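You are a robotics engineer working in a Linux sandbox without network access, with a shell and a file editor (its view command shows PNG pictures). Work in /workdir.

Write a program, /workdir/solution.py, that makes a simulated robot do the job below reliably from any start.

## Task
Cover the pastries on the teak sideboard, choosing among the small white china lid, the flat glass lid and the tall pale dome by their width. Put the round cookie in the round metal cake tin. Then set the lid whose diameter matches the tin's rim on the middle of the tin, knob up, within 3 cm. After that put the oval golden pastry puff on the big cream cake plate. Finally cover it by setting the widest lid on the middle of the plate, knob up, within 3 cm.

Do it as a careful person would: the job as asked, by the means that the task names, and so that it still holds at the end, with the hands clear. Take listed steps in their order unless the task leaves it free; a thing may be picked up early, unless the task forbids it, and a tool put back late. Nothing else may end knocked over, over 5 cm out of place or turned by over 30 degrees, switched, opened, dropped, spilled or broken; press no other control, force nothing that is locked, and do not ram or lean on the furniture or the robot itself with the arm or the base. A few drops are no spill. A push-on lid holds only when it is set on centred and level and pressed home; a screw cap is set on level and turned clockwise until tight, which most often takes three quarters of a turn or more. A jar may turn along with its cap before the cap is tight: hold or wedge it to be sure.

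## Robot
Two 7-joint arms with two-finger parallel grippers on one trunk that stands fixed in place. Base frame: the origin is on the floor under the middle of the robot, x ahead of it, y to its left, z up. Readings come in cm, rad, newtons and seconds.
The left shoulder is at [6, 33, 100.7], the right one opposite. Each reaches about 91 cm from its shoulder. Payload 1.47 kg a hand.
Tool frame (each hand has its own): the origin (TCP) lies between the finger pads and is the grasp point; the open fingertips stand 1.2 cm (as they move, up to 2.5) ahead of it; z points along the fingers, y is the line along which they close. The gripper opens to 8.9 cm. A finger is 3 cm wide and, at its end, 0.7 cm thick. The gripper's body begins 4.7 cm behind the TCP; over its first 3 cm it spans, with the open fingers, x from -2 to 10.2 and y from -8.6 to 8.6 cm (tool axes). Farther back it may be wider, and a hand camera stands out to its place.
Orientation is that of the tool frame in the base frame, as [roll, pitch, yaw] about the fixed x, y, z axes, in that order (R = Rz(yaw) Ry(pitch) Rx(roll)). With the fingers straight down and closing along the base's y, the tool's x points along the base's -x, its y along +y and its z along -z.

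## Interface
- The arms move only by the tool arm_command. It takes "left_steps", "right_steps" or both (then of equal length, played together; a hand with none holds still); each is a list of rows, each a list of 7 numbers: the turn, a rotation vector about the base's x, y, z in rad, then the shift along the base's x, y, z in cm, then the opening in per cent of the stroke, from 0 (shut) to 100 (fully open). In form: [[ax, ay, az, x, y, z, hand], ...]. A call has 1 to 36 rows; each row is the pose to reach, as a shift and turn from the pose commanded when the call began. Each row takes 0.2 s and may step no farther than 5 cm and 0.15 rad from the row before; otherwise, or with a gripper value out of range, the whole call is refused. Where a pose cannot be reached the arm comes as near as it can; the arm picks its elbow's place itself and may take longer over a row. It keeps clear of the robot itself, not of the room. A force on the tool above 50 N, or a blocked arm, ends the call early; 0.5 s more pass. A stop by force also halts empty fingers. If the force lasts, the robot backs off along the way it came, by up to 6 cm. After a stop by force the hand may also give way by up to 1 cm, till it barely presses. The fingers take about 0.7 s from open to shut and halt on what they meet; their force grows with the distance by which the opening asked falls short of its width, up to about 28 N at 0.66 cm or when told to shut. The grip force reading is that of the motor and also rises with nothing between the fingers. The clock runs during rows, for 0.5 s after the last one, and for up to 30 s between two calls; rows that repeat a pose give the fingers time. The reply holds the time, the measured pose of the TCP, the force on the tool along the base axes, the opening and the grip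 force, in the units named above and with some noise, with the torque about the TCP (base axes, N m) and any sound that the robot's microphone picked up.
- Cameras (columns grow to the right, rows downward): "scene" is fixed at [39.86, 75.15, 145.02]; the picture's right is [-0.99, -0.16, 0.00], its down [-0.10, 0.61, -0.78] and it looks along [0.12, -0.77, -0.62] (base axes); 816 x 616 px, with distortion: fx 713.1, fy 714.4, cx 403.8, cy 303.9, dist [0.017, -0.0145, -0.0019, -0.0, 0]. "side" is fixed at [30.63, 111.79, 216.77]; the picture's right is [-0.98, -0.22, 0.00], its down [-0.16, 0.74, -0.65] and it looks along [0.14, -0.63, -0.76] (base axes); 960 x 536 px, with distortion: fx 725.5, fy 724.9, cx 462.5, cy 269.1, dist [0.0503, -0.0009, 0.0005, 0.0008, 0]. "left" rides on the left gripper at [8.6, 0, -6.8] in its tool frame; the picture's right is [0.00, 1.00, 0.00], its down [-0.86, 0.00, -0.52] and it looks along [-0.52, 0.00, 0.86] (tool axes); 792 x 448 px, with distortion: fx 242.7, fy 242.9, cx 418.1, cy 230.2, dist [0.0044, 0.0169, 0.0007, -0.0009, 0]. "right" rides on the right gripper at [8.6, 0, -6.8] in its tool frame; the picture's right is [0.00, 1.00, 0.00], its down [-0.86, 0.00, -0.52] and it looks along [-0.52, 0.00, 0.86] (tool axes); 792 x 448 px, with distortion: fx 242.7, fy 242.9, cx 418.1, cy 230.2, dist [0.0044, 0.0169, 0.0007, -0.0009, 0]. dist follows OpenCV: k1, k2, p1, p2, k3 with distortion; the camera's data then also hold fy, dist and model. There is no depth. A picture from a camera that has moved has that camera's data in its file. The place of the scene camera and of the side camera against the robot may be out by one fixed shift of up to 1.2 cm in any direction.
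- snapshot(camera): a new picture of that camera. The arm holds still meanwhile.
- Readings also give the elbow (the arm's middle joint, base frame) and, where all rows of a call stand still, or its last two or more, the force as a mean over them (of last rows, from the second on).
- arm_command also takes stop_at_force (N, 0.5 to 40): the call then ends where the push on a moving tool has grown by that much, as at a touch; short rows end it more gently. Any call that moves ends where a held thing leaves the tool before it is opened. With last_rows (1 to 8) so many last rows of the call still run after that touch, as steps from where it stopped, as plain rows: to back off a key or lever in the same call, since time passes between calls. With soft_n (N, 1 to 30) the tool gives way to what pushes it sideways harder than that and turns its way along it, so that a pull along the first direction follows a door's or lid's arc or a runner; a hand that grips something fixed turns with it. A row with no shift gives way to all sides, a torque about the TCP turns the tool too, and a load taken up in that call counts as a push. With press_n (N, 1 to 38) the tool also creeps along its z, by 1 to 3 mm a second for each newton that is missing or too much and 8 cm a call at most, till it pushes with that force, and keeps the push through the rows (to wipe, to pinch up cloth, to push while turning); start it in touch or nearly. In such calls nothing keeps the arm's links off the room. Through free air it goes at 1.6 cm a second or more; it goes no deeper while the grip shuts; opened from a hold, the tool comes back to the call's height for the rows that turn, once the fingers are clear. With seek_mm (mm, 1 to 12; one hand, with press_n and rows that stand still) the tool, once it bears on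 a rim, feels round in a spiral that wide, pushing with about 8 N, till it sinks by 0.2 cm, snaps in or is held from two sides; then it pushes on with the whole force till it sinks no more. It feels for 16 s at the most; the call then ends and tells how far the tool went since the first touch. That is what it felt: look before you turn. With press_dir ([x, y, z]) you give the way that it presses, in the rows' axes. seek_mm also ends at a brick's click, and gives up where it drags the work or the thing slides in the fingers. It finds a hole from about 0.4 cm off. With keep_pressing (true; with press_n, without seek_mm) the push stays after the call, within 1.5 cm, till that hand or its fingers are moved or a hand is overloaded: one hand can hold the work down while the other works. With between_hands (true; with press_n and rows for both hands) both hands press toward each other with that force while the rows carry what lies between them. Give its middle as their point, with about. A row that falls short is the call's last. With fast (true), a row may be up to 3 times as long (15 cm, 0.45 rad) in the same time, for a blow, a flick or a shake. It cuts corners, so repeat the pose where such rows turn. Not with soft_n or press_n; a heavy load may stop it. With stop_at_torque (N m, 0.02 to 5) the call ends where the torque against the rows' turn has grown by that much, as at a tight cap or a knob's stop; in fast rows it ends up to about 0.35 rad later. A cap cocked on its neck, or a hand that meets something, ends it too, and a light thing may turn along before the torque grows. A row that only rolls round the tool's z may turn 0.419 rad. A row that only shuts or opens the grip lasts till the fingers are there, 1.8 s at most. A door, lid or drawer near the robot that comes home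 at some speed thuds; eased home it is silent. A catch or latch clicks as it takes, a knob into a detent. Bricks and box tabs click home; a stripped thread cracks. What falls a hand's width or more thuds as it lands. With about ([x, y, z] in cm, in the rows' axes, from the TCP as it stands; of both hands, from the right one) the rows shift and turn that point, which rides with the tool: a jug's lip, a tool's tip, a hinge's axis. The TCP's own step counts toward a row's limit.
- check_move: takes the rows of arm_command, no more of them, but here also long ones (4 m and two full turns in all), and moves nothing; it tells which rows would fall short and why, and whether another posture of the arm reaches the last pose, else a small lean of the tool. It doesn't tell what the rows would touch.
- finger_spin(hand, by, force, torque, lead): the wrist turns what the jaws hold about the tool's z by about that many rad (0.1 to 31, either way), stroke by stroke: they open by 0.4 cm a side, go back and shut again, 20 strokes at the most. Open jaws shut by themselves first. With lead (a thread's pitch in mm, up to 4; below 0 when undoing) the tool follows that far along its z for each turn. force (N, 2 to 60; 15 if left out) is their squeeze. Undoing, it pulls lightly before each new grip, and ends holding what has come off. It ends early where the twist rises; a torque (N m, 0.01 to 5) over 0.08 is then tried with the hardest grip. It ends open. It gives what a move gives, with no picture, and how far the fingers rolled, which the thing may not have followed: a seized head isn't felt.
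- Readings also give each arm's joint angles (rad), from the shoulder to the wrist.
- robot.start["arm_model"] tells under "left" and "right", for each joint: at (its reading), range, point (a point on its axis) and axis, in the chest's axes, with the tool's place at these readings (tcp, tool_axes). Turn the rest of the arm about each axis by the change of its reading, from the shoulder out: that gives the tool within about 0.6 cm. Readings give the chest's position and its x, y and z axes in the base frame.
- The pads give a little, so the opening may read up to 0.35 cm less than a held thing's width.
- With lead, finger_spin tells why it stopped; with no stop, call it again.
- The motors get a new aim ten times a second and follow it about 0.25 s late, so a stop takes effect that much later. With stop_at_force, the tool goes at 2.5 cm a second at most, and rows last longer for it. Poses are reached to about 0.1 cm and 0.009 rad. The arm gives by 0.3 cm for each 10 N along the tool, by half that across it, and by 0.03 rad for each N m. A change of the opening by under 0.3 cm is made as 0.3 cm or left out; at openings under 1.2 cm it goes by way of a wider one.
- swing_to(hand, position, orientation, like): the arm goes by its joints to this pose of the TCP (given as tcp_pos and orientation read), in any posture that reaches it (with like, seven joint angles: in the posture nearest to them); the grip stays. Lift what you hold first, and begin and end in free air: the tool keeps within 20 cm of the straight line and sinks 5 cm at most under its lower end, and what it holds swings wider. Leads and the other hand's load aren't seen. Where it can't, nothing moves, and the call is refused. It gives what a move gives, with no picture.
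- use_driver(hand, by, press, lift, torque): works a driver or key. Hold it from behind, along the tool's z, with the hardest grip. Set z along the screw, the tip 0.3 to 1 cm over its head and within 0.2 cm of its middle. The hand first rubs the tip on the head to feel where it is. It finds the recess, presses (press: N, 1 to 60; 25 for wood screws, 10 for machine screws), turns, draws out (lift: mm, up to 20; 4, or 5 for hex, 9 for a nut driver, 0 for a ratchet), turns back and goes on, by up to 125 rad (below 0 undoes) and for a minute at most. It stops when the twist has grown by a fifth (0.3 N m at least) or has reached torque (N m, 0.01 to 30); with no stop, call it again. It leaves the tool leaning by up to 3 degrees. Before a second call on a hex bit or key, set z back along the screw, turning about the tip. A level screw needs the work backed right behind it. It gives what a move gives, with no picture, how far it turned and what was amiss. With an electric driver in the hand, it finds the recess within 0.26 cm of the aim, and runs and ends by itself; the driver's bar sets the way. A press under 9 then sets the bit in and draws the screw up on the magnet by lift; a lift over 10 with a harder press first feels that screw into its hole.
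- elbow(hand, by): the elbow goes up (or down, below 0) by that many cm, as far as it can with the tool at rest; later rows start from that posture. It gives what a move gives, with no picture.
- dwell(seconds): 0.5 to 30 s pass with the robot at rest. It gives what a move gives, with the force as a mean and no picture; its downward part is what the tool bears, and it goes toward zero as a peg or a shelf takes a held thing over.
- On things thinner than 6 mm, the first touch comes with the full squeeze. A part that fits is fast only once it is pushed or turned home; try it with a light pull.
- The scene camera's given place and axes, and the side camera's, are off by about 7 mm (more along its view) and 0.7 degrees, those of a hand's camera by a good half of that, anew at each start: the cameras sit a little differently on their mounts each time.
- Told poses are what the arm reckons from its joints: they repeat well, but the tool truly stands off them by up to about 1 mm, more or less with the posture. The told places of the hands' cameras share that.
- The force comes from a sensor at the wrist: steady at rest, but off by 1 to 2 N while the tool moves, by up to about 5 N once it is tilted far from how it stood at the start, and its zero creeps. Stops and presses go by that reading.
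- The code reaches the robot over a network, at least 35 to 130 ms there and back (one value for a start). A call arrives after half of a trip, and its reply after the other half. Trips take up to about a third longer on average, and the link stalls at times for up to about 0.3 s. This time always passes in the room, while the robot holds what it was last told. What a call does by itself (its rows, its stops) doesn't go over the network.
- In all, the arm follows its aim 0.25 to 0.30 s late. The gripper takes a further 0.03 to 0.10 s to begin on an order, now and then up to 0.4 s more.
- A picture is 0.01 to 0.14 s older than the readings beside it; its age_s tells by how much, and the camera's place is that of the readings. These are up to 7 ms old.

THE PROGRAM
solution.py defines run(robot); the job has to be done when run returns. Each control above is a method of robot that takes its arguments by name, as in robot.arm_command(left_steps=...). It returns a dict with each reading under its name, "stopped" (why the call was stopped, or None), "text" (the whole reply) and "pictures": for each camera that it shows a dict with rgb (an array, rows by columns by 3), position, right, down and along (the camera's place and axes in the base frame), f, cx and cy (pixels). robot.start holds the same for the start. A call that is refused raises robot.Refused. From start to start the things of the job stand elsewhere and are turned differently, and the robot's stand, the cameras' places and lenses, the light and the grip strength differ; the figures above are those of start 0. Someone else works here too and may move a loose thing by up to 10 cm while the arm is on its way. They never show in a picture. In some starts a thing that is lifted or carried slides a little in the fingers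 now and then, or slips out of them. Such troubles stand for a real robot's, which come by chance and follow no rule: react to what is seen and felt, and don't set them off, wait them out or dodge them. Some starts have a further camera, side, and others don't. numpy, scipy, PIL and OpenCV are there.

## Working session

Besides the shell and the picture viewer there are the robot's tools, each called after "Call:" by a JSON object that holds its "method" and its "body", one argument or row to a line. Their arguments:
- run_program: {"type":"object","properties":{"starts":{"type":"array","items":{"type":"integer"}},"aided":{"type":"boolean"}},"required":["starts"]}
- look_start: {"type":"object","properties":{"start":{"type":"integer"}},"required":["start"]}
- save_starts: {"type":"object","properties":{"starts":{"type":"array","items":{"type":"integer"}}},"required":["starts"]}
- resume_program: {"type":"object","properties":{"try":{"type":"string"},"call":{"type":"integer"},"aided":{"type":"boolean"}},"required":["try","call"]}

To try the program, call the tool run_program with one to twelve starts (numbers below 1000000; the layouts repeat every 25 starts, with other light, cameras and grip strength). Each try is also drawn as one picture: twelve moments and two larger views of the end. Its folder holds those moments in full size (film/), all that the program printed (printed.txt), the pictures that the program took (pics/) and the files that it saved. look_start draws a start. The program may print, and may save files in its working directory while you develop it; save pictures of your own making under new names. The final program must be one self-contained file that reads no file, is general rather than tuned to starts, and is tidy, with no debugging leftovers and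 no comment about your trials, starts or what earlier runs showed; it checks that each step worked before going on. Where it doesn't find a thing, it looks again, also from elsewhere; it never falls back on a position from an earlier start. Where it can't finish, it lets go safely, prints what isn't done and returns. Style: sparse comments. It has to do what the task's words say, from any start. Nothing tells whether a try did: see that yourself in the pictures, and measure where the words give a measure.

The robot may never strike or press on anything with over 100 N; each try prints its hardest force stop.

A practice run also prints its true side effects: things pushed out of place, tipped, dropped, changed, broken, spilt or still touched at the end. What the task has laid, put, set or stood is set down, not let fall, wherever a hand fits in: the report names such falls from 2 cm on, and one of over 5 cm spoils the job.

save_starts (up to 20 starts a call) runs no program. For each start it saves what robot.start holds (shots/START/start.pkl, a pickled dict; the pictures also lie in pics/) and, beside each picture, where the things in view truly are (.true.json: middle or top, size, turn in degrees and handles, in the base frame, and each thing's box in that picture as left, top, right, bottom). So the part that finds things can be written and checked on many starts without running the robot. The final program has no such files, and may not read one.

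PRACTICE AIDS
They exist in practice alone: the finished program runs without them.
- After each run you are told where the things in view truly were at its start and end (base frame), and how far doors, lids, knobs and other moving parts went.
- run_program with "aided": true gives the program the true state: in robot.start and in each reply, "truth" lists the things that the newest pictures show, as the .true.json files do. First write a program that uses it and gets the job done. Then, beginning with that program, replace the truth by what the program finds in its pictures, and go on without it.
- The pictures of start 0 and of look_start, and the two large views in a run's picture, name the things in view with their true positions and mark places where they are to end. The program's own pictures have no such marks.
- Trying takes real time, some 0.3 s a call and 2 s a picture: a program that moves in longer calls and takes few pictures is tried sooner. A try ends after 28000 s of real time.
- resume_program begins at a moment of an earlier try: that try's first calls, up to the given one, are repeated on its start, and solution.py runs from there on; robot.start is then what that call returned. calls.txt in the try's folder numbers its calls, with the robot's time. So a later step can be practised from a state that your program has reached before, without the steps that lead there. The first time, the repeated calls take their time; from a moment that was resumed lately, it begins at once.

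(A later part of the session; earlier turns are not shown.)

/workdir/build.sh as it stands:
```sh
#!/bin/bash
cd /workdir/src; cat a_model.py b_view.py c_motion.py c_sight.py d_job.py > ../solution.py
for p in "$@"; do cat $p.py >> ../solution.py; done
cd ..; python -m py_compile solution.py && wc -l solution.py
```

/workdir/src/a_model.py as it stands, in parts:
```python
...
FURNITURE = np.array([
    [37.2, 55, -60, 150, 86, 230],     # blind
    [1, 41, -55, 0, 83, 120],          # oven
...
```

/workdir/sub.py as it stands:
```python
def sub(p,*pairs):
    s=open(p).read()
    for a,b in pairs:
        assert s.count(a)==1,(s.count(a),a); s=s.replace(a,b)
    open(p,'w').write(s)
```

Call:
{"method": "run_program", "body": {
  "starts": [0,3,13],
  "aided": true
}}

```text
start 0: the program ran to its end; ended at 202 s after 143 calls; force stops 0; side effects: none; picture: runs/025_start0/film.png
truly, at the start (base frame, cm): cashew cookie middle [53.1, -13.7, 83.4], turned 81.0 degrees; round cake tin middle [59.0, 0.0, 86.0], turned -90.0 degrees; glass pot lid middle [79.0, 1.0, 85.2], turned -90.0 degrees; curry puff middle [50.3, -23.5, 84.3], turned -128.0 degrees; cake plate middle [63.0, 25.0, 83.9], turned -90.0 degrees; cake dome middle [72.7, -19.0, 89.5], turned -90.0 degrees; big black oven door middle [48.0, -57.4, 103.1], turned to 0.0 degrees (shut 0.0, open 88.0)
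truly, at the end (base frame, cm): cashew cookie middle [58.8, -0.1, 83.7], turned 83.0 degrees; round cake tin middle [59.0, 0.0, 86.0], turned -90.0 degrees; glass pot lid middle [58.8, 0.0, 91.2], turned -90.0 degrees; curry puff middle [63.1, 24.9, 85.1], turned -126.0 degrees; cake plate middle [63.0, 25.0, 83.9], turned -90.0 degrees; cake dome middle [62.8, 24.7, 90.5], turned -90.0 degrees; big black oven door middle [48.0, -57.4, 103.1], turned to 0.0 degrees (shut 0.0, open 88.0); pink towel middle [56.4, -61.0, 117.3], its own corners [[45.9, -28.8, 103.7], [47.0, -95.9, 104.9], [77.2, -93.2, 113.3], [77.1, -29.3, 113.0]], 69% lying open; back blind slat middle [87.0, 2.2, 145.5], turned to 2.1 degrees (shut -2.0, open 70.0); back blind slat middle [87.0, 9.9, 145.5], turned to 2.1 degrees (shut -2.0, open 70.0); back blind slat middle [87.0, -5.4, 145.5], turned to 2.1 degrees (shut -2.0, open 70.0)
truly, parts that move: big black oven door turns from 0 (shut) to 88 (open) degrees: 0 at the start, 0 to 0 on the way, 0 at the end; back blind slat turns from -2 (shut) to 70 (open) degrees: 0 at the start, 0 to 2.1 on the way, 2.1 at the end; back blind slat turns from -2 (shut) to 70 (open) degrees: 0 at the start, 0 to 2.1 on the way, 2.1 at the end; teak sideboard eighth door turns from 0 (shut) to 100 (open) degrees: 0 at the start, 0 to 0 on the way, 0 at the end; back blind slat turns from -2 (shut) to 70 (open) degrees: 2.1 at the start, 2.1 to 2.1 on the way, 2.1 at the end; back blind slat turns from -2 (shut) to 70 (open) degrees: 2.1 at the start, 2.1 to 2.1 on the way, 2.1 at the end
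DRAWN [34.95 31.75 83.  ] [80.3, 1.0, 85.2]
DRAWN [35.66 31.45 83.  ] [81.0, 0.7, 85.2]
Trying again: the cookie slipped out

start 3: the program ran to its end; ended at 45 s after 25 calls; force stops 0; side effects: none; picture: runs/025_start3/film.png
truly, at the start (base frame, cm): cashew cookie middle [51.7, -8.1, 83.4], turned 16.0 degrees; round cake tin middle [60.0, 6.2, 86.0], turned -180.0 degrees; glass pot lid middle [79.0, 6.0, 85.2], turned -90.0 degrees; curry puff middle [49.7, -19.7, 84.3], turned 43.0 degrees; cake plate middle [63.0, 30.0, 83.9], turned -90.0 degrees; cake dome middle [72.7, -14.0, 89.5], turned -90.0 degrees; big black oven door middle [48.0, -52.3, 103.1], turned to 0.0 degrees (shut 0.0, open 88.0); china mug lid middle [52.0, 47.0, 84.5], turned -90.0 degrees
truly, at the end (base frame, cm): cashew cookie middle [51.7, -8.1, 83.4], turned 16.0 degrees; round cake tin middle [60.0, 6.2, 86.0], turned -180.0 degrees; glass pot lid middle [79.4, 7.3, 85.2], turned -85.0 degrees; curry puff middle [49.7, -19.7, 84.3], turned 43.0 degrees; cake plate middle [63.0, 30.0, 83.9], turned -90.0 degrees; cake dome middle [72.7, -14.0, 89.5], turned -90.0 degrees; big black oven door middle [48.0, -52.3, 103.1], turned to 0.0 degrees (shut 0.0, open 88.0); pink towel middle [56.4, -56.0, 117.3], its own corners [[46.3, -24.0, 103.6], [47.1, -90.9, 104.9], [77.2, -88.2, 113.3], [77.1, -24.3, 113.0]], 69% lying open; drinking glass middle [75.0, 47.0, 88.8], turned -90.0 degrees
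truly, parts that move: big black oven door turns from 0 (shut) to 88 (open) degrees: 0 at the start, 0 to 0 on the way, 0 at the end; back blind slat turns from -2 (shut) to 70 (open) degrees: 0 at the start, 0 to 0 on the way, 0 at the end; back blind slat turns from -2 (shut) to 70 (open) degrees: 0 at the start, 0 to 0 on the way, 0 at the end; back blind slat turns from -2 (shut) to 70 (open) degrees: 0 at the start, 0 to 0 on the way, 0 at the end
DRAWN [33.61 31.23 83.  ] [79.0, 6.0, 85.2]
Stopped: the arm fell short. Not done: cookie into the tin; matching lid on the tin; puff onto the plate; widest lid on the plate.

start 13: the program ran to its end; ended at 183 s after 127 calls; force stops 0; side effects: none; picture: runs/025_start13/film.png
truly, at the start (base frame, cm): cashew cookie middle [50.6, -20.6, 83.4], turned -103.0 degrees; round cake tin middle [54.0, -5.0, 86.0], turned -90.0 degrees; glass pot lid middle [74.0, -4.0, 85.2], turned -90.0 degrees; curry puff middle [46.6, -29.3, 84.3], turned 108.0 degrees; cake plate middle [58.0, 20.0, 83.9], turned -90.0 degrees; cake dome middle [67.7, -24.0, 89.5], turned -90.0 degrees; china mug lid middle [47.0, 37.0, 84.5], turned -90.0 degrees; drinking glass middle [56.0, 45.0, 88.8], turned -90.0 degrees
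truly, at the end (base frame, cm): cashew cookie middle [54.1, -5.1, 83.7], turned -106.0 degrees; round cake tin middle [54.0, -5.0, 86.0], turned -90.0 degrees; glass pot lid middle [54.0, -5.0, 91.2], turned -91.0 degrees; curry puff middle [58.3, 20.0, 85.1], turned 105.0 degrees; cake plate middle [58.0, 20.0, 83.9], turned -90.0 degrees; cake dome middle [58.2, 20.0, 90.5], turned -89.0 degrees; big black oven door middle [43.0, -62.4, 103.1], turned to 0.0 degrees (shut 0.0, open 88.0); pink towel middle [51.4, -66.0, 117.3], its own corners [[40.9, -33.8, 103.7], [42.0, -100.9, 104.9], [72.2, -98.2, 113.3], [72.1, -34.3, 113.0]], 69% lying open; back blind slat middle [82.0, -2.8, 145.5], turned to 2.1 degrees (shut -2.0, open 70.0); back blind slat middle [82.0, 4.9, 145.5], turned to 2.1 degrees (shut -2.0, open 70.0)
truly, parts that move: big black oven door turns from 0 (shut) to 88 (open) degrees: 0 at the start, 0 to 0 on the way, 0 at the end; teak sideboard eighth door turns from 0 (shut) to 100 (open) degrees: 0 at the start, 0 to 0 on the way, 0 at the end; back blind slat turns from -2 (shut) to 70 (open) degrees: 2.1 at the start, 2.1 to 2.1 on the way, 2.1 at the end; back blind slat turns from -2 (shut) to 70 (open) degrees: 2.1 at the start, 2.1 to 2.1 on the way, 2.1 at the end; back blind slat turns from -2 (shut) to 70 (open) degrees: 2.1 at the start, 2.1 to 2.1 on the way, 2.1 at the end; back blind slat turns from -2 (shut) to 70 (open) degrees: 2.1 at the start, 2.1 to 2.1 on the way, 2.1 at the end; back blind slat turns from -2 (shut) to 70 (open) degrees: 2.1 at the start, 2.1 to 2.1 on the way, 2.1 at the end
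DRAWN [35.06 31.62 83.  ] [75.7, -3.9, 85.2]
DRAWN [35.41 31.09 83.  ] [76.1, -4.5, 85.2]
```

```bash
cd /workdir && grep -v "FIT" runs/025_start3/trace.txt | sed -n 2,40p | cut -c1-220; echo; grep -v "FIT" runs/025_start0/trace.txt | sed -n 2,110p | grep -A22 "^PLAN glass" | cut -c1-190 | head -90
```

```text
#2 10.6 l n13 [ 45.46  16.06 114.41] [ -1.  10. -93.] F[0.0, -0.2, -0.2] gap 8.89 0.1N  
#3 14.0 l n13 [ 58.67   9.24 112.2 ] [ 0. 16. -3.] F[-0.3, -0.2, 0.3] gap 8.89 0.1N  
ROOM [ 45.4  -25.05   0.  ] -0.2 {'scene': array([-1.03,  1.54,  0.4 ]), 'right': array([ 0.32, -0.2 , -0.44]), 'left': array([-0.7 ,  0.08,  0.79])} {'left': np.float64(0.900338744937005), 'right': np.float64(0.64612684
PLAN glass lid left cost 11.8 hd -2 tilt 48 roll 0 swing 0 shy 0.0 short 0.2 aside [ 0.01 -0.1 ] span 3.5 skew -2 V [ 0.1  5.  -7.9 18. ] H [1. 6. 6. 6. 6. 7. 7. 7. 7. 7.] cpu 0.45
CHOSE glass lid l12
#5 18.8 l n8 [73.6   6.48 96.4 ] [ 0. 48. -2.] F[0.0, -0.2, -0.1] gap 5.87 0.0N  
DRAWN [33.61 31.23 83.  ] [79.0, 6.0, 85.2]
PLAN glass lid left cost 14.7 hd -3 tilt 47 roll 0 swing 0 shy 0.0 short 0.1 aside [ 0.3  -0.09] span 3.5 skew -3 V [ 0.6  5.  -7.6 18. ] H [1. 6. 6. 6. 6. 7. 7. 7. 7. 7.] cpu 0.34
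CHOSE glass lid l15
#10 23.5 l n3 [73.44  6.23 96.23] [ 0. 48. -3.] F[0.0, -0.1, -0.2] gap 5.87 0.1N  
#13 28.2 l n2 [76.11  6.23 90.64] [ 0. 48. -3.] F[0.0, -0.1, 0.4] gap 5.87 0.1N  
#15 30.4 l n7 [77.59  6.26 88.31] [-0. 47. -3.] F[-0.1, -0.3, 0.3] gap 5.87 0.0N  
#18 33.8 l n1 [77.57  6.3  88.33] [-0. 47. -3.] F[-0.5, -1.2, 2.7] gap 3.61 23.8N  
#19 35.2 l n3 [77.54  6.12 89.23] [ 0. 47. -3.] F[-0.1, 0.0, -2.6] gap 3.61 23.6N  
#20 37.0 l n6 [79.85 11.89 89.5 ] [-0. 48. -4.] F[-5.2, -9.1, -0.8] gap 3.56 23.4N  
#21 39.0 l n6 [77.93  7.27 89.97] [ 0. 47. -3.] F[0.0, -0.4, -2.6] gap 3.56 22.9N  
#22 39.8 l n1 [77.95  7.3  90.15] [ 0. 47. -3.] F[0.1, -0.4, -2.8] gap 3.56 23.7N  
#23 42.3 l n10 [77.97  7.32 88.47] [ 0. 47. -3.] F[-0.2, -0.3, -1.1] gap 3.56 23.2N in row 9 (left hand): the force on the tool changed by as much as was asked; the commanded pose now li 
#24 43.5 l n1 [77.98  7.32 88.48] [ 0. 47. -3.] F[-0.1, -0.2, 0.1] gap 5.61 0.2N  
#25 44.9 l n3 [74.25  7.46 96.92] [ 0. 47. -3.] F[-0.1, -0.4, 0.3] gap 5.61 0.0N  
Stopped: the arm fell short. Not done: cookie into the tin; matching lid on the tin; puff onto the plate; widest lid on the plate.

PLAN glass lid left cost 11.4 hd -7 tilt 46 roll 0 swing 0 shy 0.0 short 0.1 aside [-0.42 -0.09] span 3.5 skew -7 V [-0.9  5.  -7.6 17.9] H [1. 1. 2. 6. 6. 7. 7. 7. 2. 2.] cpu 0.44
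CHOSE glass lid l11
#5 17.9 l n9 [72.92  1.49 96.4 ] [-0. 46. -7.] F[0.2, 0.1, 0.0] gap 5.89 0.1N  
#8 22.7 l n2 [76.35  1.31 90.71] [ 1. 47. -7.] F[0.1, -0.4, -0.3] gap 5.89 0.1N  
#10 24.9 l n7 [77.97  1.06 88.33] [-0. 46. -7.] F[0.0, 0.1, 0.0] gap 5.89 0.1N  
#13 27.7 l n1 [77.94  1.05 88.32] [-0. 46. -7.] F[0.1, -0.8, -0.4] gap 3.56 28.1N  
#14 28.9 l n3 [77.98  1.11 89.35] [-0. 46. -7.] F[0.3, -0.1, -3.0] gap 3.56 27.8N  
#15 29.9 l n2 [79.19  1.2  89.31] [-0. 46. -7.] F[0.3, -0.3, -2.0] gap 3.56 27.8N  
#16 30.9 l n2 [79.21  1.19 90.09] [-0. 46. -7.] F[0.5, 0.0, -3.1] gap 3.56 27.7N  
#17 33.4 l n10 [79.23  1.15 88.31] [-0. 47. -7.] F[-0.4, 0.5, -1.1] gap 3.56 27.7N in row 10 (left hand): the force on the tool changed by as much as was asked; the commanded pose now l 
#18 34.3 l n1 [79.23  1.15 88.3 ] [-0. 46. -7.] F[0.2, 0.0, -0.4] gap 5.59 0.1N  
#19 35.7 l n3 [75.54  1.61 96.78] [-0. 47. -7.] F[0.2, -0.3, 0.0] gap 5.59 0.2N  
DRAWN [34.95 31.75 83.  ] [80.3, 1.0, 85.2]
PLAN glass lid left cost 20.6 hd -3 tilt 48 roll 0 swing 0 shy 0.0 short 0.2 aside [ 0.11 -0.36] span 3.5 skew -3 V [-2.3  5.  -9.1 17.9] H [1. 1. 2. 2. 2. 2. 3. 2. 2. 2.] cpu 0.37
CHOSE glass lid l21
#22 38.1 l n3 [74.57  1.05 96.37] [ 0. 48. -3.] F[0.3, 0.2, -0.4] gap 5.89 0.1N  
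#25 42.8 l n2 [77.26  1.22 90.6 ] [ 0. 47. -3.] F[0.1, -0.2, 0.1] gap 5.89 0.0N  
#27 44.9 l n7 [78.88  1.04 88.3 ] [-0. 48. -3.] F[0.2, 0.0, -0.7] gap 5.89 0.0N  
#30 48.5 l n1 [78.88  1.07 88.28] [-0. 48. -3.] F[0.1, 0.5, -0.3] gap 3.61 28.0N  
#31 49.6 l n3 [78.85  1.11 89.36] [-0. 47. -3.] F[0.3, 0.0, -2.7] gap 3.61 28.1N  
#32 50.6 l n2 [79.63  0.92 89.28] [ 0. 47. -3.] F[-5.5, -0.4, -1.2] gap 3.61 28.5N  
#33 51.6 l n2 [79.64  0.8  89.76] [ 0. 47. -4.] F[-4.5, -1.2, -4.6] gap 3.61 27.4N  
#34 52.9 l n9 [79.65  0.85 89.69] [ 0. 47. -3.] F[-0.6, 0.0, -2.9] gap 3.61 27.7N in row 4 (left hand): the force on the tool changed by as much as was asked; the commanded pose now li 
#35 55.1 l n8 [79.66  0.8  88.26] [-0. 47. -3.] F[-0.3, 0.3, -0.3] gap 3.61 27.7N in row 8 (left hand): the force on the tool changed by as much as was asked; the commanded pose now li 
#36 56.3 l n1 [79.66  0.8  88.26] [-0. 47. -3.] F[0.2, 0.0, -0.2] gap 5.63 0.0N  
#37 57.6 l n3 [75.96  1.08 96.65] [-0. 47. -3.] F[0.1, -0.1, -0.1] gap 5.63 0.1N  
DRAWN [35.66 31.45 83.  ] [81.0, 0.7, 85.2]
PLAN cookie left cost 10.6 hd 52 tilt 1 roll 0 swing 2 shy 0.0 short 0.0 aside [-0.19  0.04] span 4.9 skew 52 V [0.2 0.  0.3 0. ] H [0. 5. 6. 6. 6. 6. 7. 7. 7. 7.] cpu 0.27
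CHOSE cookie l11
#40 61.5 l n11 [ 52.35 -13.99  95.27] [ 0.  1. 52.] F[0.7, 0.4, -0.3] gap 6.51 0.0N  
#43 66.4 l n3 [ 52.97 -13.73  88.22] [-0.  0. 52.] F[0.1, 0.0, 0.2] gap 6.51 0.0N  
#45 68.3 l n6 [ 53.17 -13.69  86.17] [-0.  0. 52.] F[0.2, 0.2, 0.2] gap 6.51 0.1N  
#46 70.7 l n8 [ 53.15 -13.66  84.97] [-0.  1. 52.] F[0.3, 0.0, 0.7] gap 6.51 0.6N in row 8 (left hand): the force on the tool changed by as much as was asked; the commanded pose now li 
#47 71.4 l n1 [ 53.11 -13.64  85.18] [-0.  1. 52.] F[0.2, 0.2, 0.2] gap 6.51 0.0N  
#50 74.2 l n1 [ 53.13 -13.65  85.31] [-0.  1. 52.] F[-0.9, 1.1, 2.6] gap 4.83 6.2N  
#51 75.4 l n3 [ 53.11 -13.7   86.22] [-0.  1. 52.] F[0.1, 0.1, -0.2] gap 5.04 0.0N  
--
PLAN glass lid left cost 24.9 hd -1 tilt 48 roll 0 swing -5 shy 0.1 short 0.2 aside [0.85 1.23] span 3.5 skew -1 V [-2.5  5.  -9.7 18. ] H [5. 5. 4. 4. 3. 3. 2. 2. 1. 1.] cpu 0.29
CHOSE glass lid l25
#79 113.4 l n12 [76.51  1.25 96.27] [ 0. 48. -1.] F[0.3, -0.2, 0.3] gap 5.91 0.1N  
#82 117.6 l n2 [78.91  0.78 90.61] [-0. 48. -1.] F[0.2, 0.1, 0.1] gap 5.91 0.0N  
#84 119.7 l n7 [80.29  0.73 88.33] [-0. 48. -1.] F[0.2, -0.1, -0.1] gap 5.91 0.0N  
#87 123.2 l n1 [80.3   0.71 88.33] [ 0. 48. -1.] F[0.1, 0.3, 2.0] gap 3.61 27.9N  
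#88 124.5 l n3 [80.28  0.74 89.25] [-0. 48. -1.] F[0.3, 0.1, -2.2] gap 3.61 27.8N  
#89 127.9 l n14 [70.43 18.72 90.47] [-0. 48. -1.] F[0.3, 0.2, -1.8] gap 3.61 28.0N  
#90 130.8 l n11 [58.08 -0.1  95.71] [ 0. 48. -1.] F[0.4, 0.0, -2.2] gap 3.61 27.8N  
#93 131.9 l n1 [58.1  -0.06 96.06] [ 0. 48. -1.] F[0.2, 0.0, -2.1] gap 3.61 27.4N  
#94 134.1 l n10 [58.14 -0.04 94.46] [ 0. 49. -1.] F[0.0, -0.2, -0.7] gap 3.61 27.7N in row 9 (left hand): the force on the tool changed by as much as was asked; the commanded pose now li 
#95 135.1 l n1 [58.14 -0.05 94.46] [ 0. 49. -1.] F[0.2, 0.2, -0.1] gap 5.59 0.0N  
#96 136.3 l n3 [ 54.33   0.05 102.75] [ 0. 49. -1.] F[0.5, 0.3, 0.1] gap 5.59 0.1N  
PLAN puff left cost 23.6 hd 62 tilt -13 roll -2 swing 67 shy 0.0 short 0.6 aside [-0.13  3.18] span 3.8 skew -1 V [3.5 4.4 3.6 5.2] H [ 0.  6. 10. 10. 10. 10.  7.  2.  2.  2.] cpu 0.28
CHOSE puff l24
#99 140.9 l n14 [ 50.49 -19.16  95.8 ] [ -1. -13.  62.] F[0.0, 0.8, 0.3] gap 5.29 0.0N  
#102 146.1 l n3 [ 50.48 -23.05  88.87] [ -2. -13.  61.] F[-0.1, 0.3, 0.3] gap 5.29 0.1N  
#104 148.2 l n7 [ 50.26 -23.47  85.97] [ -2. -13.  62.] F[-0.1, 0.4, 0.4] gap 5.29 0.1N  
#107 150.8 l n1 [ 50.31 -23.45  86.09] [ -2. -13.  62.] F[0.0, 0.5, 0.6] gap 4.0 3.9N  
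#108 151.8 l n1 [ 50.28 -23.48  85.96] [ -2. -13.  62.] F[0.1, 0.4, 0.3] gap 4.81 0.1N  
#109 152.7 l n1 [ 50.29 -23.48  86.  ] [ -2. -13.  62.] F[-0.2, 0.5, 0.6] gap 3.96 5.2N  
#110 153.9 l n3 [ 50.37 -23.41  87.  ] [ -2. -13.  62.] F[0.0, 0.6, 0.0] gap 3.96 4.3N  
#111 155.5 l n5 [ 53.63 -18.49  88.13] [ -2. -13.  62.] F[0.2, 0.3, 0.0] gap 3.96 5.3N  
```

```bash
cd /workdir && python - <<'EOF'
from sub import sub
sub('src/a_model.py', ('[37.2, 55, -60', '[36.9, 55, -60'))
EOF
echo "NO_SIDE = True" > src/noside.py; ./build.sh dev aided_tail noside
```

```text
1215 solution.py
```

Call:
{"method": "run_program", "body": {
  "starts": [302,304,306,308,310,311,315,318],
  "aided": true
}}

```text
start 302: the program ran to its end; ended at 179 s after 117 calls; force stops 0; side effects: none; picture: runs/026_start302/film.png
truly, at the start (base frame, cm): cashew cookie middle [59.6, -13.8, 83.4], turned 41.0 degrees; round cake tin middle [64.0, 0.0, 86.0], turned -90.0 degrees; glass pot lid middle [84.0, 1.0, 85.2], turned -90.0 degrees; curry puff middle [57.9, -24.6, 84.3], turned -164.0 degrees; cake plate middle [68.0, 25.0, 83.9], turned -90.0 degrees; cake dome middle [77.7, -19.0, 89.5], turned -90.0 degrees; china mug lid middle [57.0, 42.0, 84.5], turned -90.0 degrees; drinking glass middle [66.0, 50.0, 88.8], turned -90.0 degrees
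truly, at the end (base frame, cm): cashew cookie middle [63.9, 0.1, 83.7], turned 82.0 degrees; round cake tin middle [64.0, 0.0, 86.0], turned -90.0 degrees; glass pot lid middle [63.8, 0.3, 91.2], turned -90.0 degrees; curry puff middle [68.2, 25.3, 85.1], turned -124.0 degrees; cake plate middle [68.0, 25.0, 83.9], turned -90.0 degrees; cake dome middle [68.1, 25.2, 90.5], turned -94.0 degrees; big black oven door middle [53.0, -57.4, 103.1], turned to 0.0 degrees (shut 0.0, open 88.0); back blind slat middle [92.0, 2.2, 145.5], turned to 0.0 degrees (shut -2.0, open 70.0); pink towel middle [61.4, -61.0, 117.3], its own corners [[50.9, -28.8, 103.7], [52.0, -95.9, 104.9], [82.2, -93.3, 113.3], [82.1, -29.3, 113.0]], 69% lying open; back blind slat middle [92.0, 9.9, 145.5], turned to 0.0 degrees (shut -2.0, open 70.0); back blind slat middle [92.0, -5.4, 145.5], turned to 0.0 degrees (shut -2.0, open 70.0)
truly, parts that move: big black oven door turns from 0 (shut) to 88 (open) degrees: 0 at the start, 0 to 0 on the way, 0 at the end; back blind slat turns from -2 (shut) to 70 (open) degrees: 0 at the start, 0 to 0 on the way, 0 at the end; back blind slat turns from -2 (shut) to 70 (open) degrees: 0 at the start, 0 to 0 on the way, 0 at the end; teak sideboard eighth door turns from 0 (shut) to 100 (open) degrees: 0 at the start, 0 to 0 on the way, 0 at the end; back blind slat turns from -2 (shut) to 70 (open) degrees: 0 at the start, 0 to 0 on the way, 0 at the end

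start 304: the program ran to its end; ended at 132 s after 93 calls; force stops 0; side effects: none; picture: runs/026_start304/film.png
truly, at the start (base frame, cm): cashew cookie middle [55.5, -15.0, 83.4], turned 9.0 degrees; round cake tin middle [59.0, 0.0, 86.0], turned -90.0 degrees; glass pot lid middle [79.0, 1.0, 85.2], turned -90.0 degrees; curry puff middle [56.5, -23.3, 84.3], turned 142.0 degrees; cake plate middle [63.0, 25.0, 83.9], turned -90.0 degrees; cake dome middle [72.7, -19.0, 89.5], turned -90.0 degrees; china mug lid middle [52.0, 42.0, 84.5], turned -90.0 degrees
truly, at the end (base frame, cm): cashew cookie middle [59.0, 0.0, 83.7], turned 9.0 degrees; round cake tin middle [59.0, 0.0, 86.0], turned -90.0 degrees; glass pot lid middle [58.7, -0.1, 91.2], turned -90.0 degrees; curry puff middle [63.1, 24.5, 85.1], turned 140.0 degrees; cake plate middle [63.0, 25.0, 83.9], turned -90.0 degrees; cake dome middle [63.1, 24.5, 90.5], turned -89.0 degrees; big black oven door middle [48.0, -57.4, 103.1], turned to 0.0 degrees (shut 0.0, open 88.0); pink towel middle [56.4, -61.0, 117.3], its own corners [[45.9, -28.8, 103.7], [47.0, -95.9, 104.9], [77.2, -93.2, 113.3], [77.1, -29.3, 113.0]], 69% lying open; back blind slat middle [87.0, 2.2, 145.5], turned to 0.0 degrees (shut -2.0, open 70.0); back blind slat middle [87.0, 9.9, 145.5], turned to 0.0 degrees (shut -2.0, open 70.0)
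truly, parts that move: big black oven door turns from 0 (shut) to 88 (open) degrees: 0 at the start, 0 to 0 on the way, 0 at the end; back blind slat turns from -2 (shut) to 70 (open) degrees: 0 at the start, 0 to 0 on the way, 0 at the end; back blind slat turns from -2 (shut) to 70 (open) degrees: 0 at the start, 0 to 0 on the way, 0 at the end; teak sideboard eighth door turns from 0 (shut) to 100 (open) degrees: 0 at the start, 0 to 0 on the way, 0 at the end; back blind slat turns from -2 (shut) to 70 (open) degrees: 0 at the start, 0 to 0 on the way, 0 at the end; back blind slat turns from -2 (shut) to 70 (open) degrees: 0 at the start, 0 to 0 on the way, 0 at the end

start 306: the program ran to its end; ended at 134 s after 92 calls; force stops 0; side effects: none; picture: runs/026_start306/film.png
truly, at the start (base frame, cm): cashew cookie middle [56.2, -14.8, 83.4], turned 42.0 degrees; round cake tin middle [59.0, 0.0, 86.0], turned -90.0 degrees; glass pot lid middle [79.0, 1.0, 85.2], turned -90.0 degrees; curry puff middle [50.6, -24.0, 84.3], turned 135.0 degrees; cake plate middle [63.0, 25.0, 83.9], turned -90.0 degrees; cake dome middle [72.7, -19.0, 89.5], turned -90.0 degrees; china mug lid middle [52.0, 42.0, 84.5], turned -90.0 degrees; big black oven door middle [48.0, -57.4, 103.1], turned to 0.0 degrees (shut 0.0, open 88.0)
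truly, at the end (base frame, cm): cashew cookie middle [59.1, -0.2, 83.7], turned 41.0 degrees; round cake tin middle [59.0, 0.0, 86.0], turned -90.0 degrees; glass pot lid middle [58.8, 0.0, 91.2], turned -87.0 degrees; curry puff middle [63.3, 24.7, 85.1], turned 120.0 degrees; cake plate middle [63.0, 25.0, 83.9], turned -90.0 degrees; cake dome middle [63.1, 25.0, 90.5], turned -93.0 degrees; big black oven door middle [48.0, -57.4, 103.1], turned to 0.0 degrees (shut 0.0, open 88.0); pink towel middle [56.4, -61.0, 117.3], its own corners [[45.9, -28.8, 103.7], [47.0, -95.9, 104.9], [77.2, -93.2, 113.3], [77.1, -29.3, 113.0]], 69% lying open; back blind slat middle [87.0, 2.2, 145.5], turned to 0.0 degrees (shut -2.0, open 70.0); back blind slat middle [87.0, 9.9, 145.5], turned to 0.0 degrees (shut -2.0, open 70.0)
truly, parts that move: big black oven door turns from 0 (shut) to 88 (open) degrees: 0 at the start, 0 to 0 on the way, 0 at the end; back blind slat turns from -2 (shut) to 70 (open) degrees: 0 at the start, 0 to 0 on the way, 0 at the end; back blind slat turns from -2 (shut) to 70 (open) degrees: 0 at the start, 0 to 0 on the way, 0 at the end; back blind slat turns from -2 (shut) to 70 (open) degrees: 0 at the start, 0 to 0 on the way, 0 at the end; teak sideboard eighth door turns from 0 (shut) to 100 (open) degrees: 0 at the start, 0 to 0 on the way, 0 at the end; back blind slat turns from -2 (shut) to 70 (open) degrees: 0 at the start, 0 to 0 on the way, 0 at the end; back blind slat turns from -2 (shut) to 70 (open) degrees: 0 at the start, 0 to 0 on the way, 0 at the end

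start 308: the program ran to its end; ended at 155 s after 89 calls; force stops 0; side effects: cake tin was pushed out of place; cake plate was pushed out of place; picture: runs/026_start308/film.png
truly, at the start (base frame, cm): cashew cookie middle [52.3, -13.9, 83.4], turned 170.0 degrees; round cake tin middle [59.0, 1.3, 86.0], turned 87.0 degrees; glass pot lid middle [79.0, 1.0, 85.2], turned -90.0 degrees; curry puff middle [50.2, -25.4, 84.3], turned 26.0 degrees; cake plate middle [63.0, 25.0, 83.9], turned -90.0 degrees; cake dome middle [72.7, -19.0, 89.5], turned -90.0 degrees; china mug lid middle [52.0, 42.0, 84.5], turned -90.0 degrees; drinking glass middle [61.0, 50.0, 88.8], turned -90.0 degrees; drinking glass middle [75.0, 42.0, 88.8], turned -90.0 degrees; big black oven door middle [48.0, -57.3, 103.1], turned to 0.0 degrees (shut 0.0, open 88.0); drinking glass middle [71.0, 50.0, 88.8], turned -90.0 degrees
truly, at the end (base frame, cm): cashew cookie middle [49.1, -11.1, 83.7], turned 162.0 degrees; round cake tin middle [48.6, -11.5, 86.0], turned 79.0 degrees; glass pot lid middle [79.1, 1.0, 85.2], turned -81.0 degrees; curry puff middle [50.2, -25.4, 84.3], turned 26.0 degrees; cake plate middle [50.9, 22.7, 83.9], turned -139.0 degrees; cake dome middle [72.7, -19.0, 89.5], turned -90.0 degrees; big black oven door middle [48.0, -57.3, 103.1], turned to 0.0 degrees (shut 0.0, open 88.0); pink towel middle [56.4, -61.0, 117.3], its own corners [[45.9, -28.8, 103.7], [47.1, -95.9, 104.9], [77.2, -93.2, 113.3], [77.1, -29.3, 113.0]], 69% lying open; back blind slat middle [87.0, 2.2, 145.5], turned to 0.0 degrees (shut -2.0, open 70.0); back blind slat middle [87.0, -5.4, 145.5], turned to 0.0 degrees (shut -2.0, open 70.0);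 back blind slat middle [87.0, 9.9, 145.5], turned to 0.0 degrees (shut -2.0, open 70.0)
truly, parts that move: big black oven door turns from 0 (shut) to 88 (open) degrees: 0 at the start, 0 to 0 on the way, 0 at the end; back blind slat turns from -2 (shut) to 70 (open) degrees: 0 at the start, 0 to 0 on the way, 0 at the end; back blind slat turns from -2 (shut) to 70 (open) degrees: 0 at the start, 0 to 0 on the way, 0 at the end; teak sideboard eighth door turns from 0 (shut) to 100 (open) degrees: 0 at the start, 0 to 0 on the way, 0 at the end; back blind slat turns from -2 (shut) to 70 (open) degrees: 0 at the start, 0 to 0 on the way, 0 at the end; back blind slat turns from -2 (shut) to 70 (open) degrees: 0 at the start, 0 to 0 on the way, 0 at the end
Trying again: the glass lid does not come to rest on the tin
SEEK glass lid
Stopped: the glass lid is nowhere to be seen. Not done: matching lid on the tin; puff onto the plate; widest lid on the plate.

start 310: the program ran to its end; ended at 148 s after 91 calls; force stops 0; side effects: none; picture: runs/026_start310/film.png
truly, at the start (base frame, cm): cashew cookie middle [28.6, -43.6, 83.4], turned 121.0 degrees; round cake tin middle [45.3, -38.2, 86.0], turned -135.0 degrees; glass pot lid middle [60.1, -51.6, 85.2], turned -135.0 degrees; curry puff middle [22.4, -50.3, 84.3], turned 108.0 degrees; cake plate middle [65.8, -23.3, 83.9], turned -135.0 degrees; cake dome middle [41.6, -61.3, 89.5], turned -135.0 degrees; china mug lid middle [70.0, -3.5, 84.5], turned -135.0 degrees; back blind slat middle [55.8, -67.2, 145.5], turned to 0.0 degrees (shut -2.0, open 70.0); back blind slat middle [50.4, -72.6, 145.5], turned to 0.0 degrees (shut -2.0, open 70.0); big black oven door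 middle [-3.1, -70.9, 103.1], turned to 0.0 degrees (shut 0.0, open 88.0)
truly, at the end (base frame, cm): cashew cookie middle [45.5, -38.1, 83.7], turned 174.0 degrees; round cake tin middle [45.3, -38.2, 86.0], turned -135.0 degrees; glass pot lid middle [45.4, -38.0, 91.2], turned -176.0 degrees; curry puff middle [65.8, -23.5, 85.1], turned -175.0 degrees; cake plate middle [65.8, -23.3, 83.9], turned -135.0 degrees; cake dome middle [65.9, -23.5, 90.5], turned -109.0 degrees
truly, parts that move: back blind slat turns from -2 (shut) to 70 (open) degrees: 0 at the start, 0 to 0 on the way, 0 at the end; back blind slat turns from -2 (shut) to 70 (open) degrees: 0 at the start, 0 to 0 on the way, 0 at the end; big black oven door turns from 0 (shut) to 88 (open) degrees: 0 at the start, 0 to 0 on the way, 0 at the end; back blind slat turns from -2 (shut) to 70 (open) degrees: 0 at the start, 0 to 0 on the way, 0 at the end; back blind slat turns from -2 (shut) to 70 (open) degrees: 0 at the start, 0 to 0 on the way, 0 at the end; back blind slat turns from -2 (shut) to 70 (open) degrees: 0 at the start, 0 to 0 on the way, 0 at the end; back blind slat turns from -2 (shut) to 70 (open) degrees: 0 at the start, 0 to 0 on the way, 0 at the end; teak sideboard eighth door turns from 0 (shut) to 100 (open) degrees: 0 at the start, 0 to 0 on the way, 0 at the end

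start 311: the program ran to its end; ended at 177 s after 116 calls; force stops 0; side effects: none; picture: runs/026_start311/film.png
truly, at the start (base frame, cm): cashew cookie middle [62.9, -9.1, 83.4], turned -11.0 degrees; round cake tin middle [64.0, 5.0, 86.0], turned -90.0 degrees; glass pot lid middle [84.0, 6.0, 85.2], turned -90.0 degrees; curry puff middle [59.6, -18.7, 84.3], turned -156.0 degrees; cake plate middle [68.0, 30.0, 83.9], turned -90.0 degrees; cake dome middle [77.7, -14.0, 89.5], turned -90.0 degrees; big black oven door middle [53.0, -52.4, 103.1], turned to 0.0 degrees (shut 0.0, open 88.0); pink towel middle [61.4, -56.0, 117.3], its own corners [[50.9, -23.8, 103.7], [52.0, -90.9, 104.9], [82.2, -88.3, 113.3], [82.1, -24.3, 113.0]], 69% lying open
truly, at the end (base frame, cm): cashew cookie middle [64.1, 5.0, 83.7], turned -11.0 degrees; round cake tin middle [64.0, 5.0, 86.0], turned -90.0 degrees; glass pot lid middle [64.0, 5.0, 91.2], turned -95.0 degrees; curry puff middle [68.1, 29.9, 85.1], turned -147.0 degrees; cake plate middle [68.0, 30.0, 83.9], turned -90.0 degrees; cake dome middle [68.1, 30.0, 90.5], turned -87.0 degrees; big black oven door middle [53.0, -52.4, 103.1], turned to 0.0 degrees (shut 0.0, open 88.0); pink towel middle [61.4, -56.0, 117.3], its own corners [[50.9, -23.8, 103.7], [52.0, -90.9, 104.9], [82.2, -88.3, 113.3], [82.1, -24.3, 113.0]], 69% lying open; back blind slat middle [92.0, 7.2, 145.5], turned to 0.0 degrees (shut -2.0, open 70.0); back blind slat middle [92.0, 14.9, 145.5], turned to 0.0 degrees (shut -2.0, open 70.0)
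truly, parts that move: big black oven door turns from 0 (shut) to 88 (open) degrees: 0 at the start, 0 to 0 on the way, 0 at the end; back blind slat turns from -2 (shut) to 70 (open) degrees: 0 at the start, 0 to 0 on the way, 0 at the end; back blind slat turns from -2 (shut) to 70 (open) degrees: 0 at the start, 0 to 0 on the way, 0 at the end; teak sideboard eighth door turns from 0 (shut) to 100 (open) degrees: 0 at the start, 0 to 0 on the way, 0 at the end

start 315: the program ran to its end; ended at 160 s after 112 calls; force stops 0; side effects: none; picture: runs/026_start315/film.png
truly, at the start (base frame, cm): cashew cookie middle [61.5, -14.7, 83.4], turned -56.0 degrees; round cake tin middle [64.0, 0.0, 86.0], turned -90.0 degrees; glass pot lid middle [84.0, 1.0, 85.2], turned -90.0 degrees; curry puff middle [55.5, -21.9, 84.3], turned 7.0 degrees; cake plate middle [68.0, 25.0, 83.9], turned -90.0 degrees; cake dome middle [77.7, -19.0, 89.5], turned -90.0 degrees; big black oven door middle [53.0, -57.4, 103.1], turned to 0.0 degrees (shut 0.0, open 88.0); pink towel middle [61.4, -61.0, 117.3], its own corners [[51.3, -29.0, 103.6], [52.1, -95.9, 104.9], [82.2, -93.2, 113.3], [82.1, -29.3, 113.0]], 68% lying open; big black oven timer dial middle [51.8, -88.5, 95.4], turned to 0.0 degrees (shut 0.0, open 180.0); big black oven middle [69.4, -61.0, 101.2], turned -90.0 degrees
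truly, at the end (base frame, cm): cashew cookie middle [64.2, -0.1, 83.7], turned -58.0 degrees; round cake tin middle [64.0, 0.0, 86.0], turned -90.0 degrees; glass pot lid middle [64.0, 0.1, 91.2], turned -90.0 degrees; curry puff middle [68.3, 24.7, 85.1], turned 70.0 degrees; cake plate middle [68.0, 25.0, 83.9], turned -90.0 degrees; cake dome middle [68.4, 24.8, 90.5], turned -91.0 degrees; big black oven door middle [53.0, -57.4, 103.1], turned to 0.0 degrees (shut 0.0, open 88.0); pink towel middle [61.4, -61.0, 117.3], its own corners [[51.3, -29.0, 103.6], [52.1, -95.9, 104.9], [82.2, -93.2, 113.3], [82.1, -29.3, 113.0]], 68% lying open
truly, parts that move: big black oven door turns from 0 (shut) to 88 (open) degrees: 0 at the start, 0 to 0 on the way, 0 at the end; big black oven timer dial turns from 0 (shut) to 180 (open) degrees: 0 at the start, 0 to 0 on the way, 0 at the end; back blind slat turns from -2 (shut) to 70 (open) degrees: 0 at the start, 0 to 0 on the way, 0 at the end; back blind slat turns from -2 (shut) to 70 (open) degrees: 0 at the start, 0 to 0 on the way, 0 at the end; back blind slat turns from -2 (shut) to 70 (open) degrees: 0 at the start, 0 to 0 on the way, 0 at the end; back blind slat turns from -2 (shut) to 70 (open) degrees: 0 at the start, 0 to 0 on the way, 0 at the end; teak sideboard eighth door turns from 0 (shut) to 100 (open) degrees: 0 at the start, 0 to 0 on the way, 0 at the end

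start 318: the program ran to its end; ended at 190 s after 126 calls; force stops 0; side effects: none; picture: runs/026_start318/film.png
truly, at the start (base frame, cm): cashew cookie middle [52.7, -13.4, 83.4], turned 139.0 degrees; round cake tin middle [59.0, 0.0, 86.0], turned -90.0 degrees; glass pot lid middle [79.0, 1.0, 85.2], turned -90.0 degrees; curry puff middle [56.6, -23.6, 84.3], turned -118.0 degrees; cake plate middle [63.0, 25.0, 83.9], turned -90.0 degrees; cake dome middle [72.7, -19.0, 89.5], turned -90.0 degrees; china mug lid middle [52.0, 42.0, 84.5], turned -90.0 degrees; big black oven door middle [48.0, -57.4, 103.1], turned to 0.0 degrees (shut 0.0, open 88.0)
truly, at the end (base frame, cm): cashew cookie middle [58.8, 0.3, 83.7], turned 140.0 degrees; round cake tin middle [59.0, 0.0, 86.0], turned -90.0 degrees; glass pot lid middle [58.7, 0.3, 91.2], turned -90.0 degrees; curry puff middle [62.5, 25.1, 85.1], turned -118.0 degrees; cake plate middle [63.0, 25.0, 83.9], turned -90.0 degrees; cake dome middle [62.7, 25.4, 90.5], turned -87.0 degrees; big black oven door middle [48.0, -57.4, 103.1], turned to 0.0 degrees (shut 0.0, open 88.0); pink towel middle [56.4, -61.0, 117.3], its own corners [[45.9, -28.8, 103.7], [47.0, -95.9, 104.9], [77.2, -93.2, 113.3], [77.1, -29.3, 113.0]], 69% lying open; back blind slat middle [87.0, 2.2, 145.5], turned to 0.1 degrees (shut -2.0, open 70.0); back blind slat middle [87.0, 9.9, 145.5], turned to 0.1 degrees (shut -2.0, open 70.0)
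truly, parts that move: big black oven door turns from 0 (shut) to 88 (open) degrees: 0 at the start, 0 to 0 on the way, 0 at the end; back blind slat turns from -2 (shut) to 70 (open) degrees: 0 at the start, 0 to 0.1 on the way, 0.1 at the end; back blind slat turns from -2 (shut) to 70 (open) degrees: 0 at the start, 0 to 0.1 on the way, 0.1 at the end; back blind slat turns from -2 (shut) to 70 (open) degrees: 0 at the start, 0 to 0 on the way, 0 at the end; teak sideboard eighth door turns from 0 (shut) to 100 (open) degrees: 0 at the start, 0 to 0 on the way, 0 at the end; back blind slat turns from -2 (shut) to 70 (open) degrees: 0 at the start, 0 to 0 on the way, 0 at the end; back blind slat turns from -2 (shut) to 70 (open) degrees: 0 at the start, 0 to 0 on the way, 0 at the end
```

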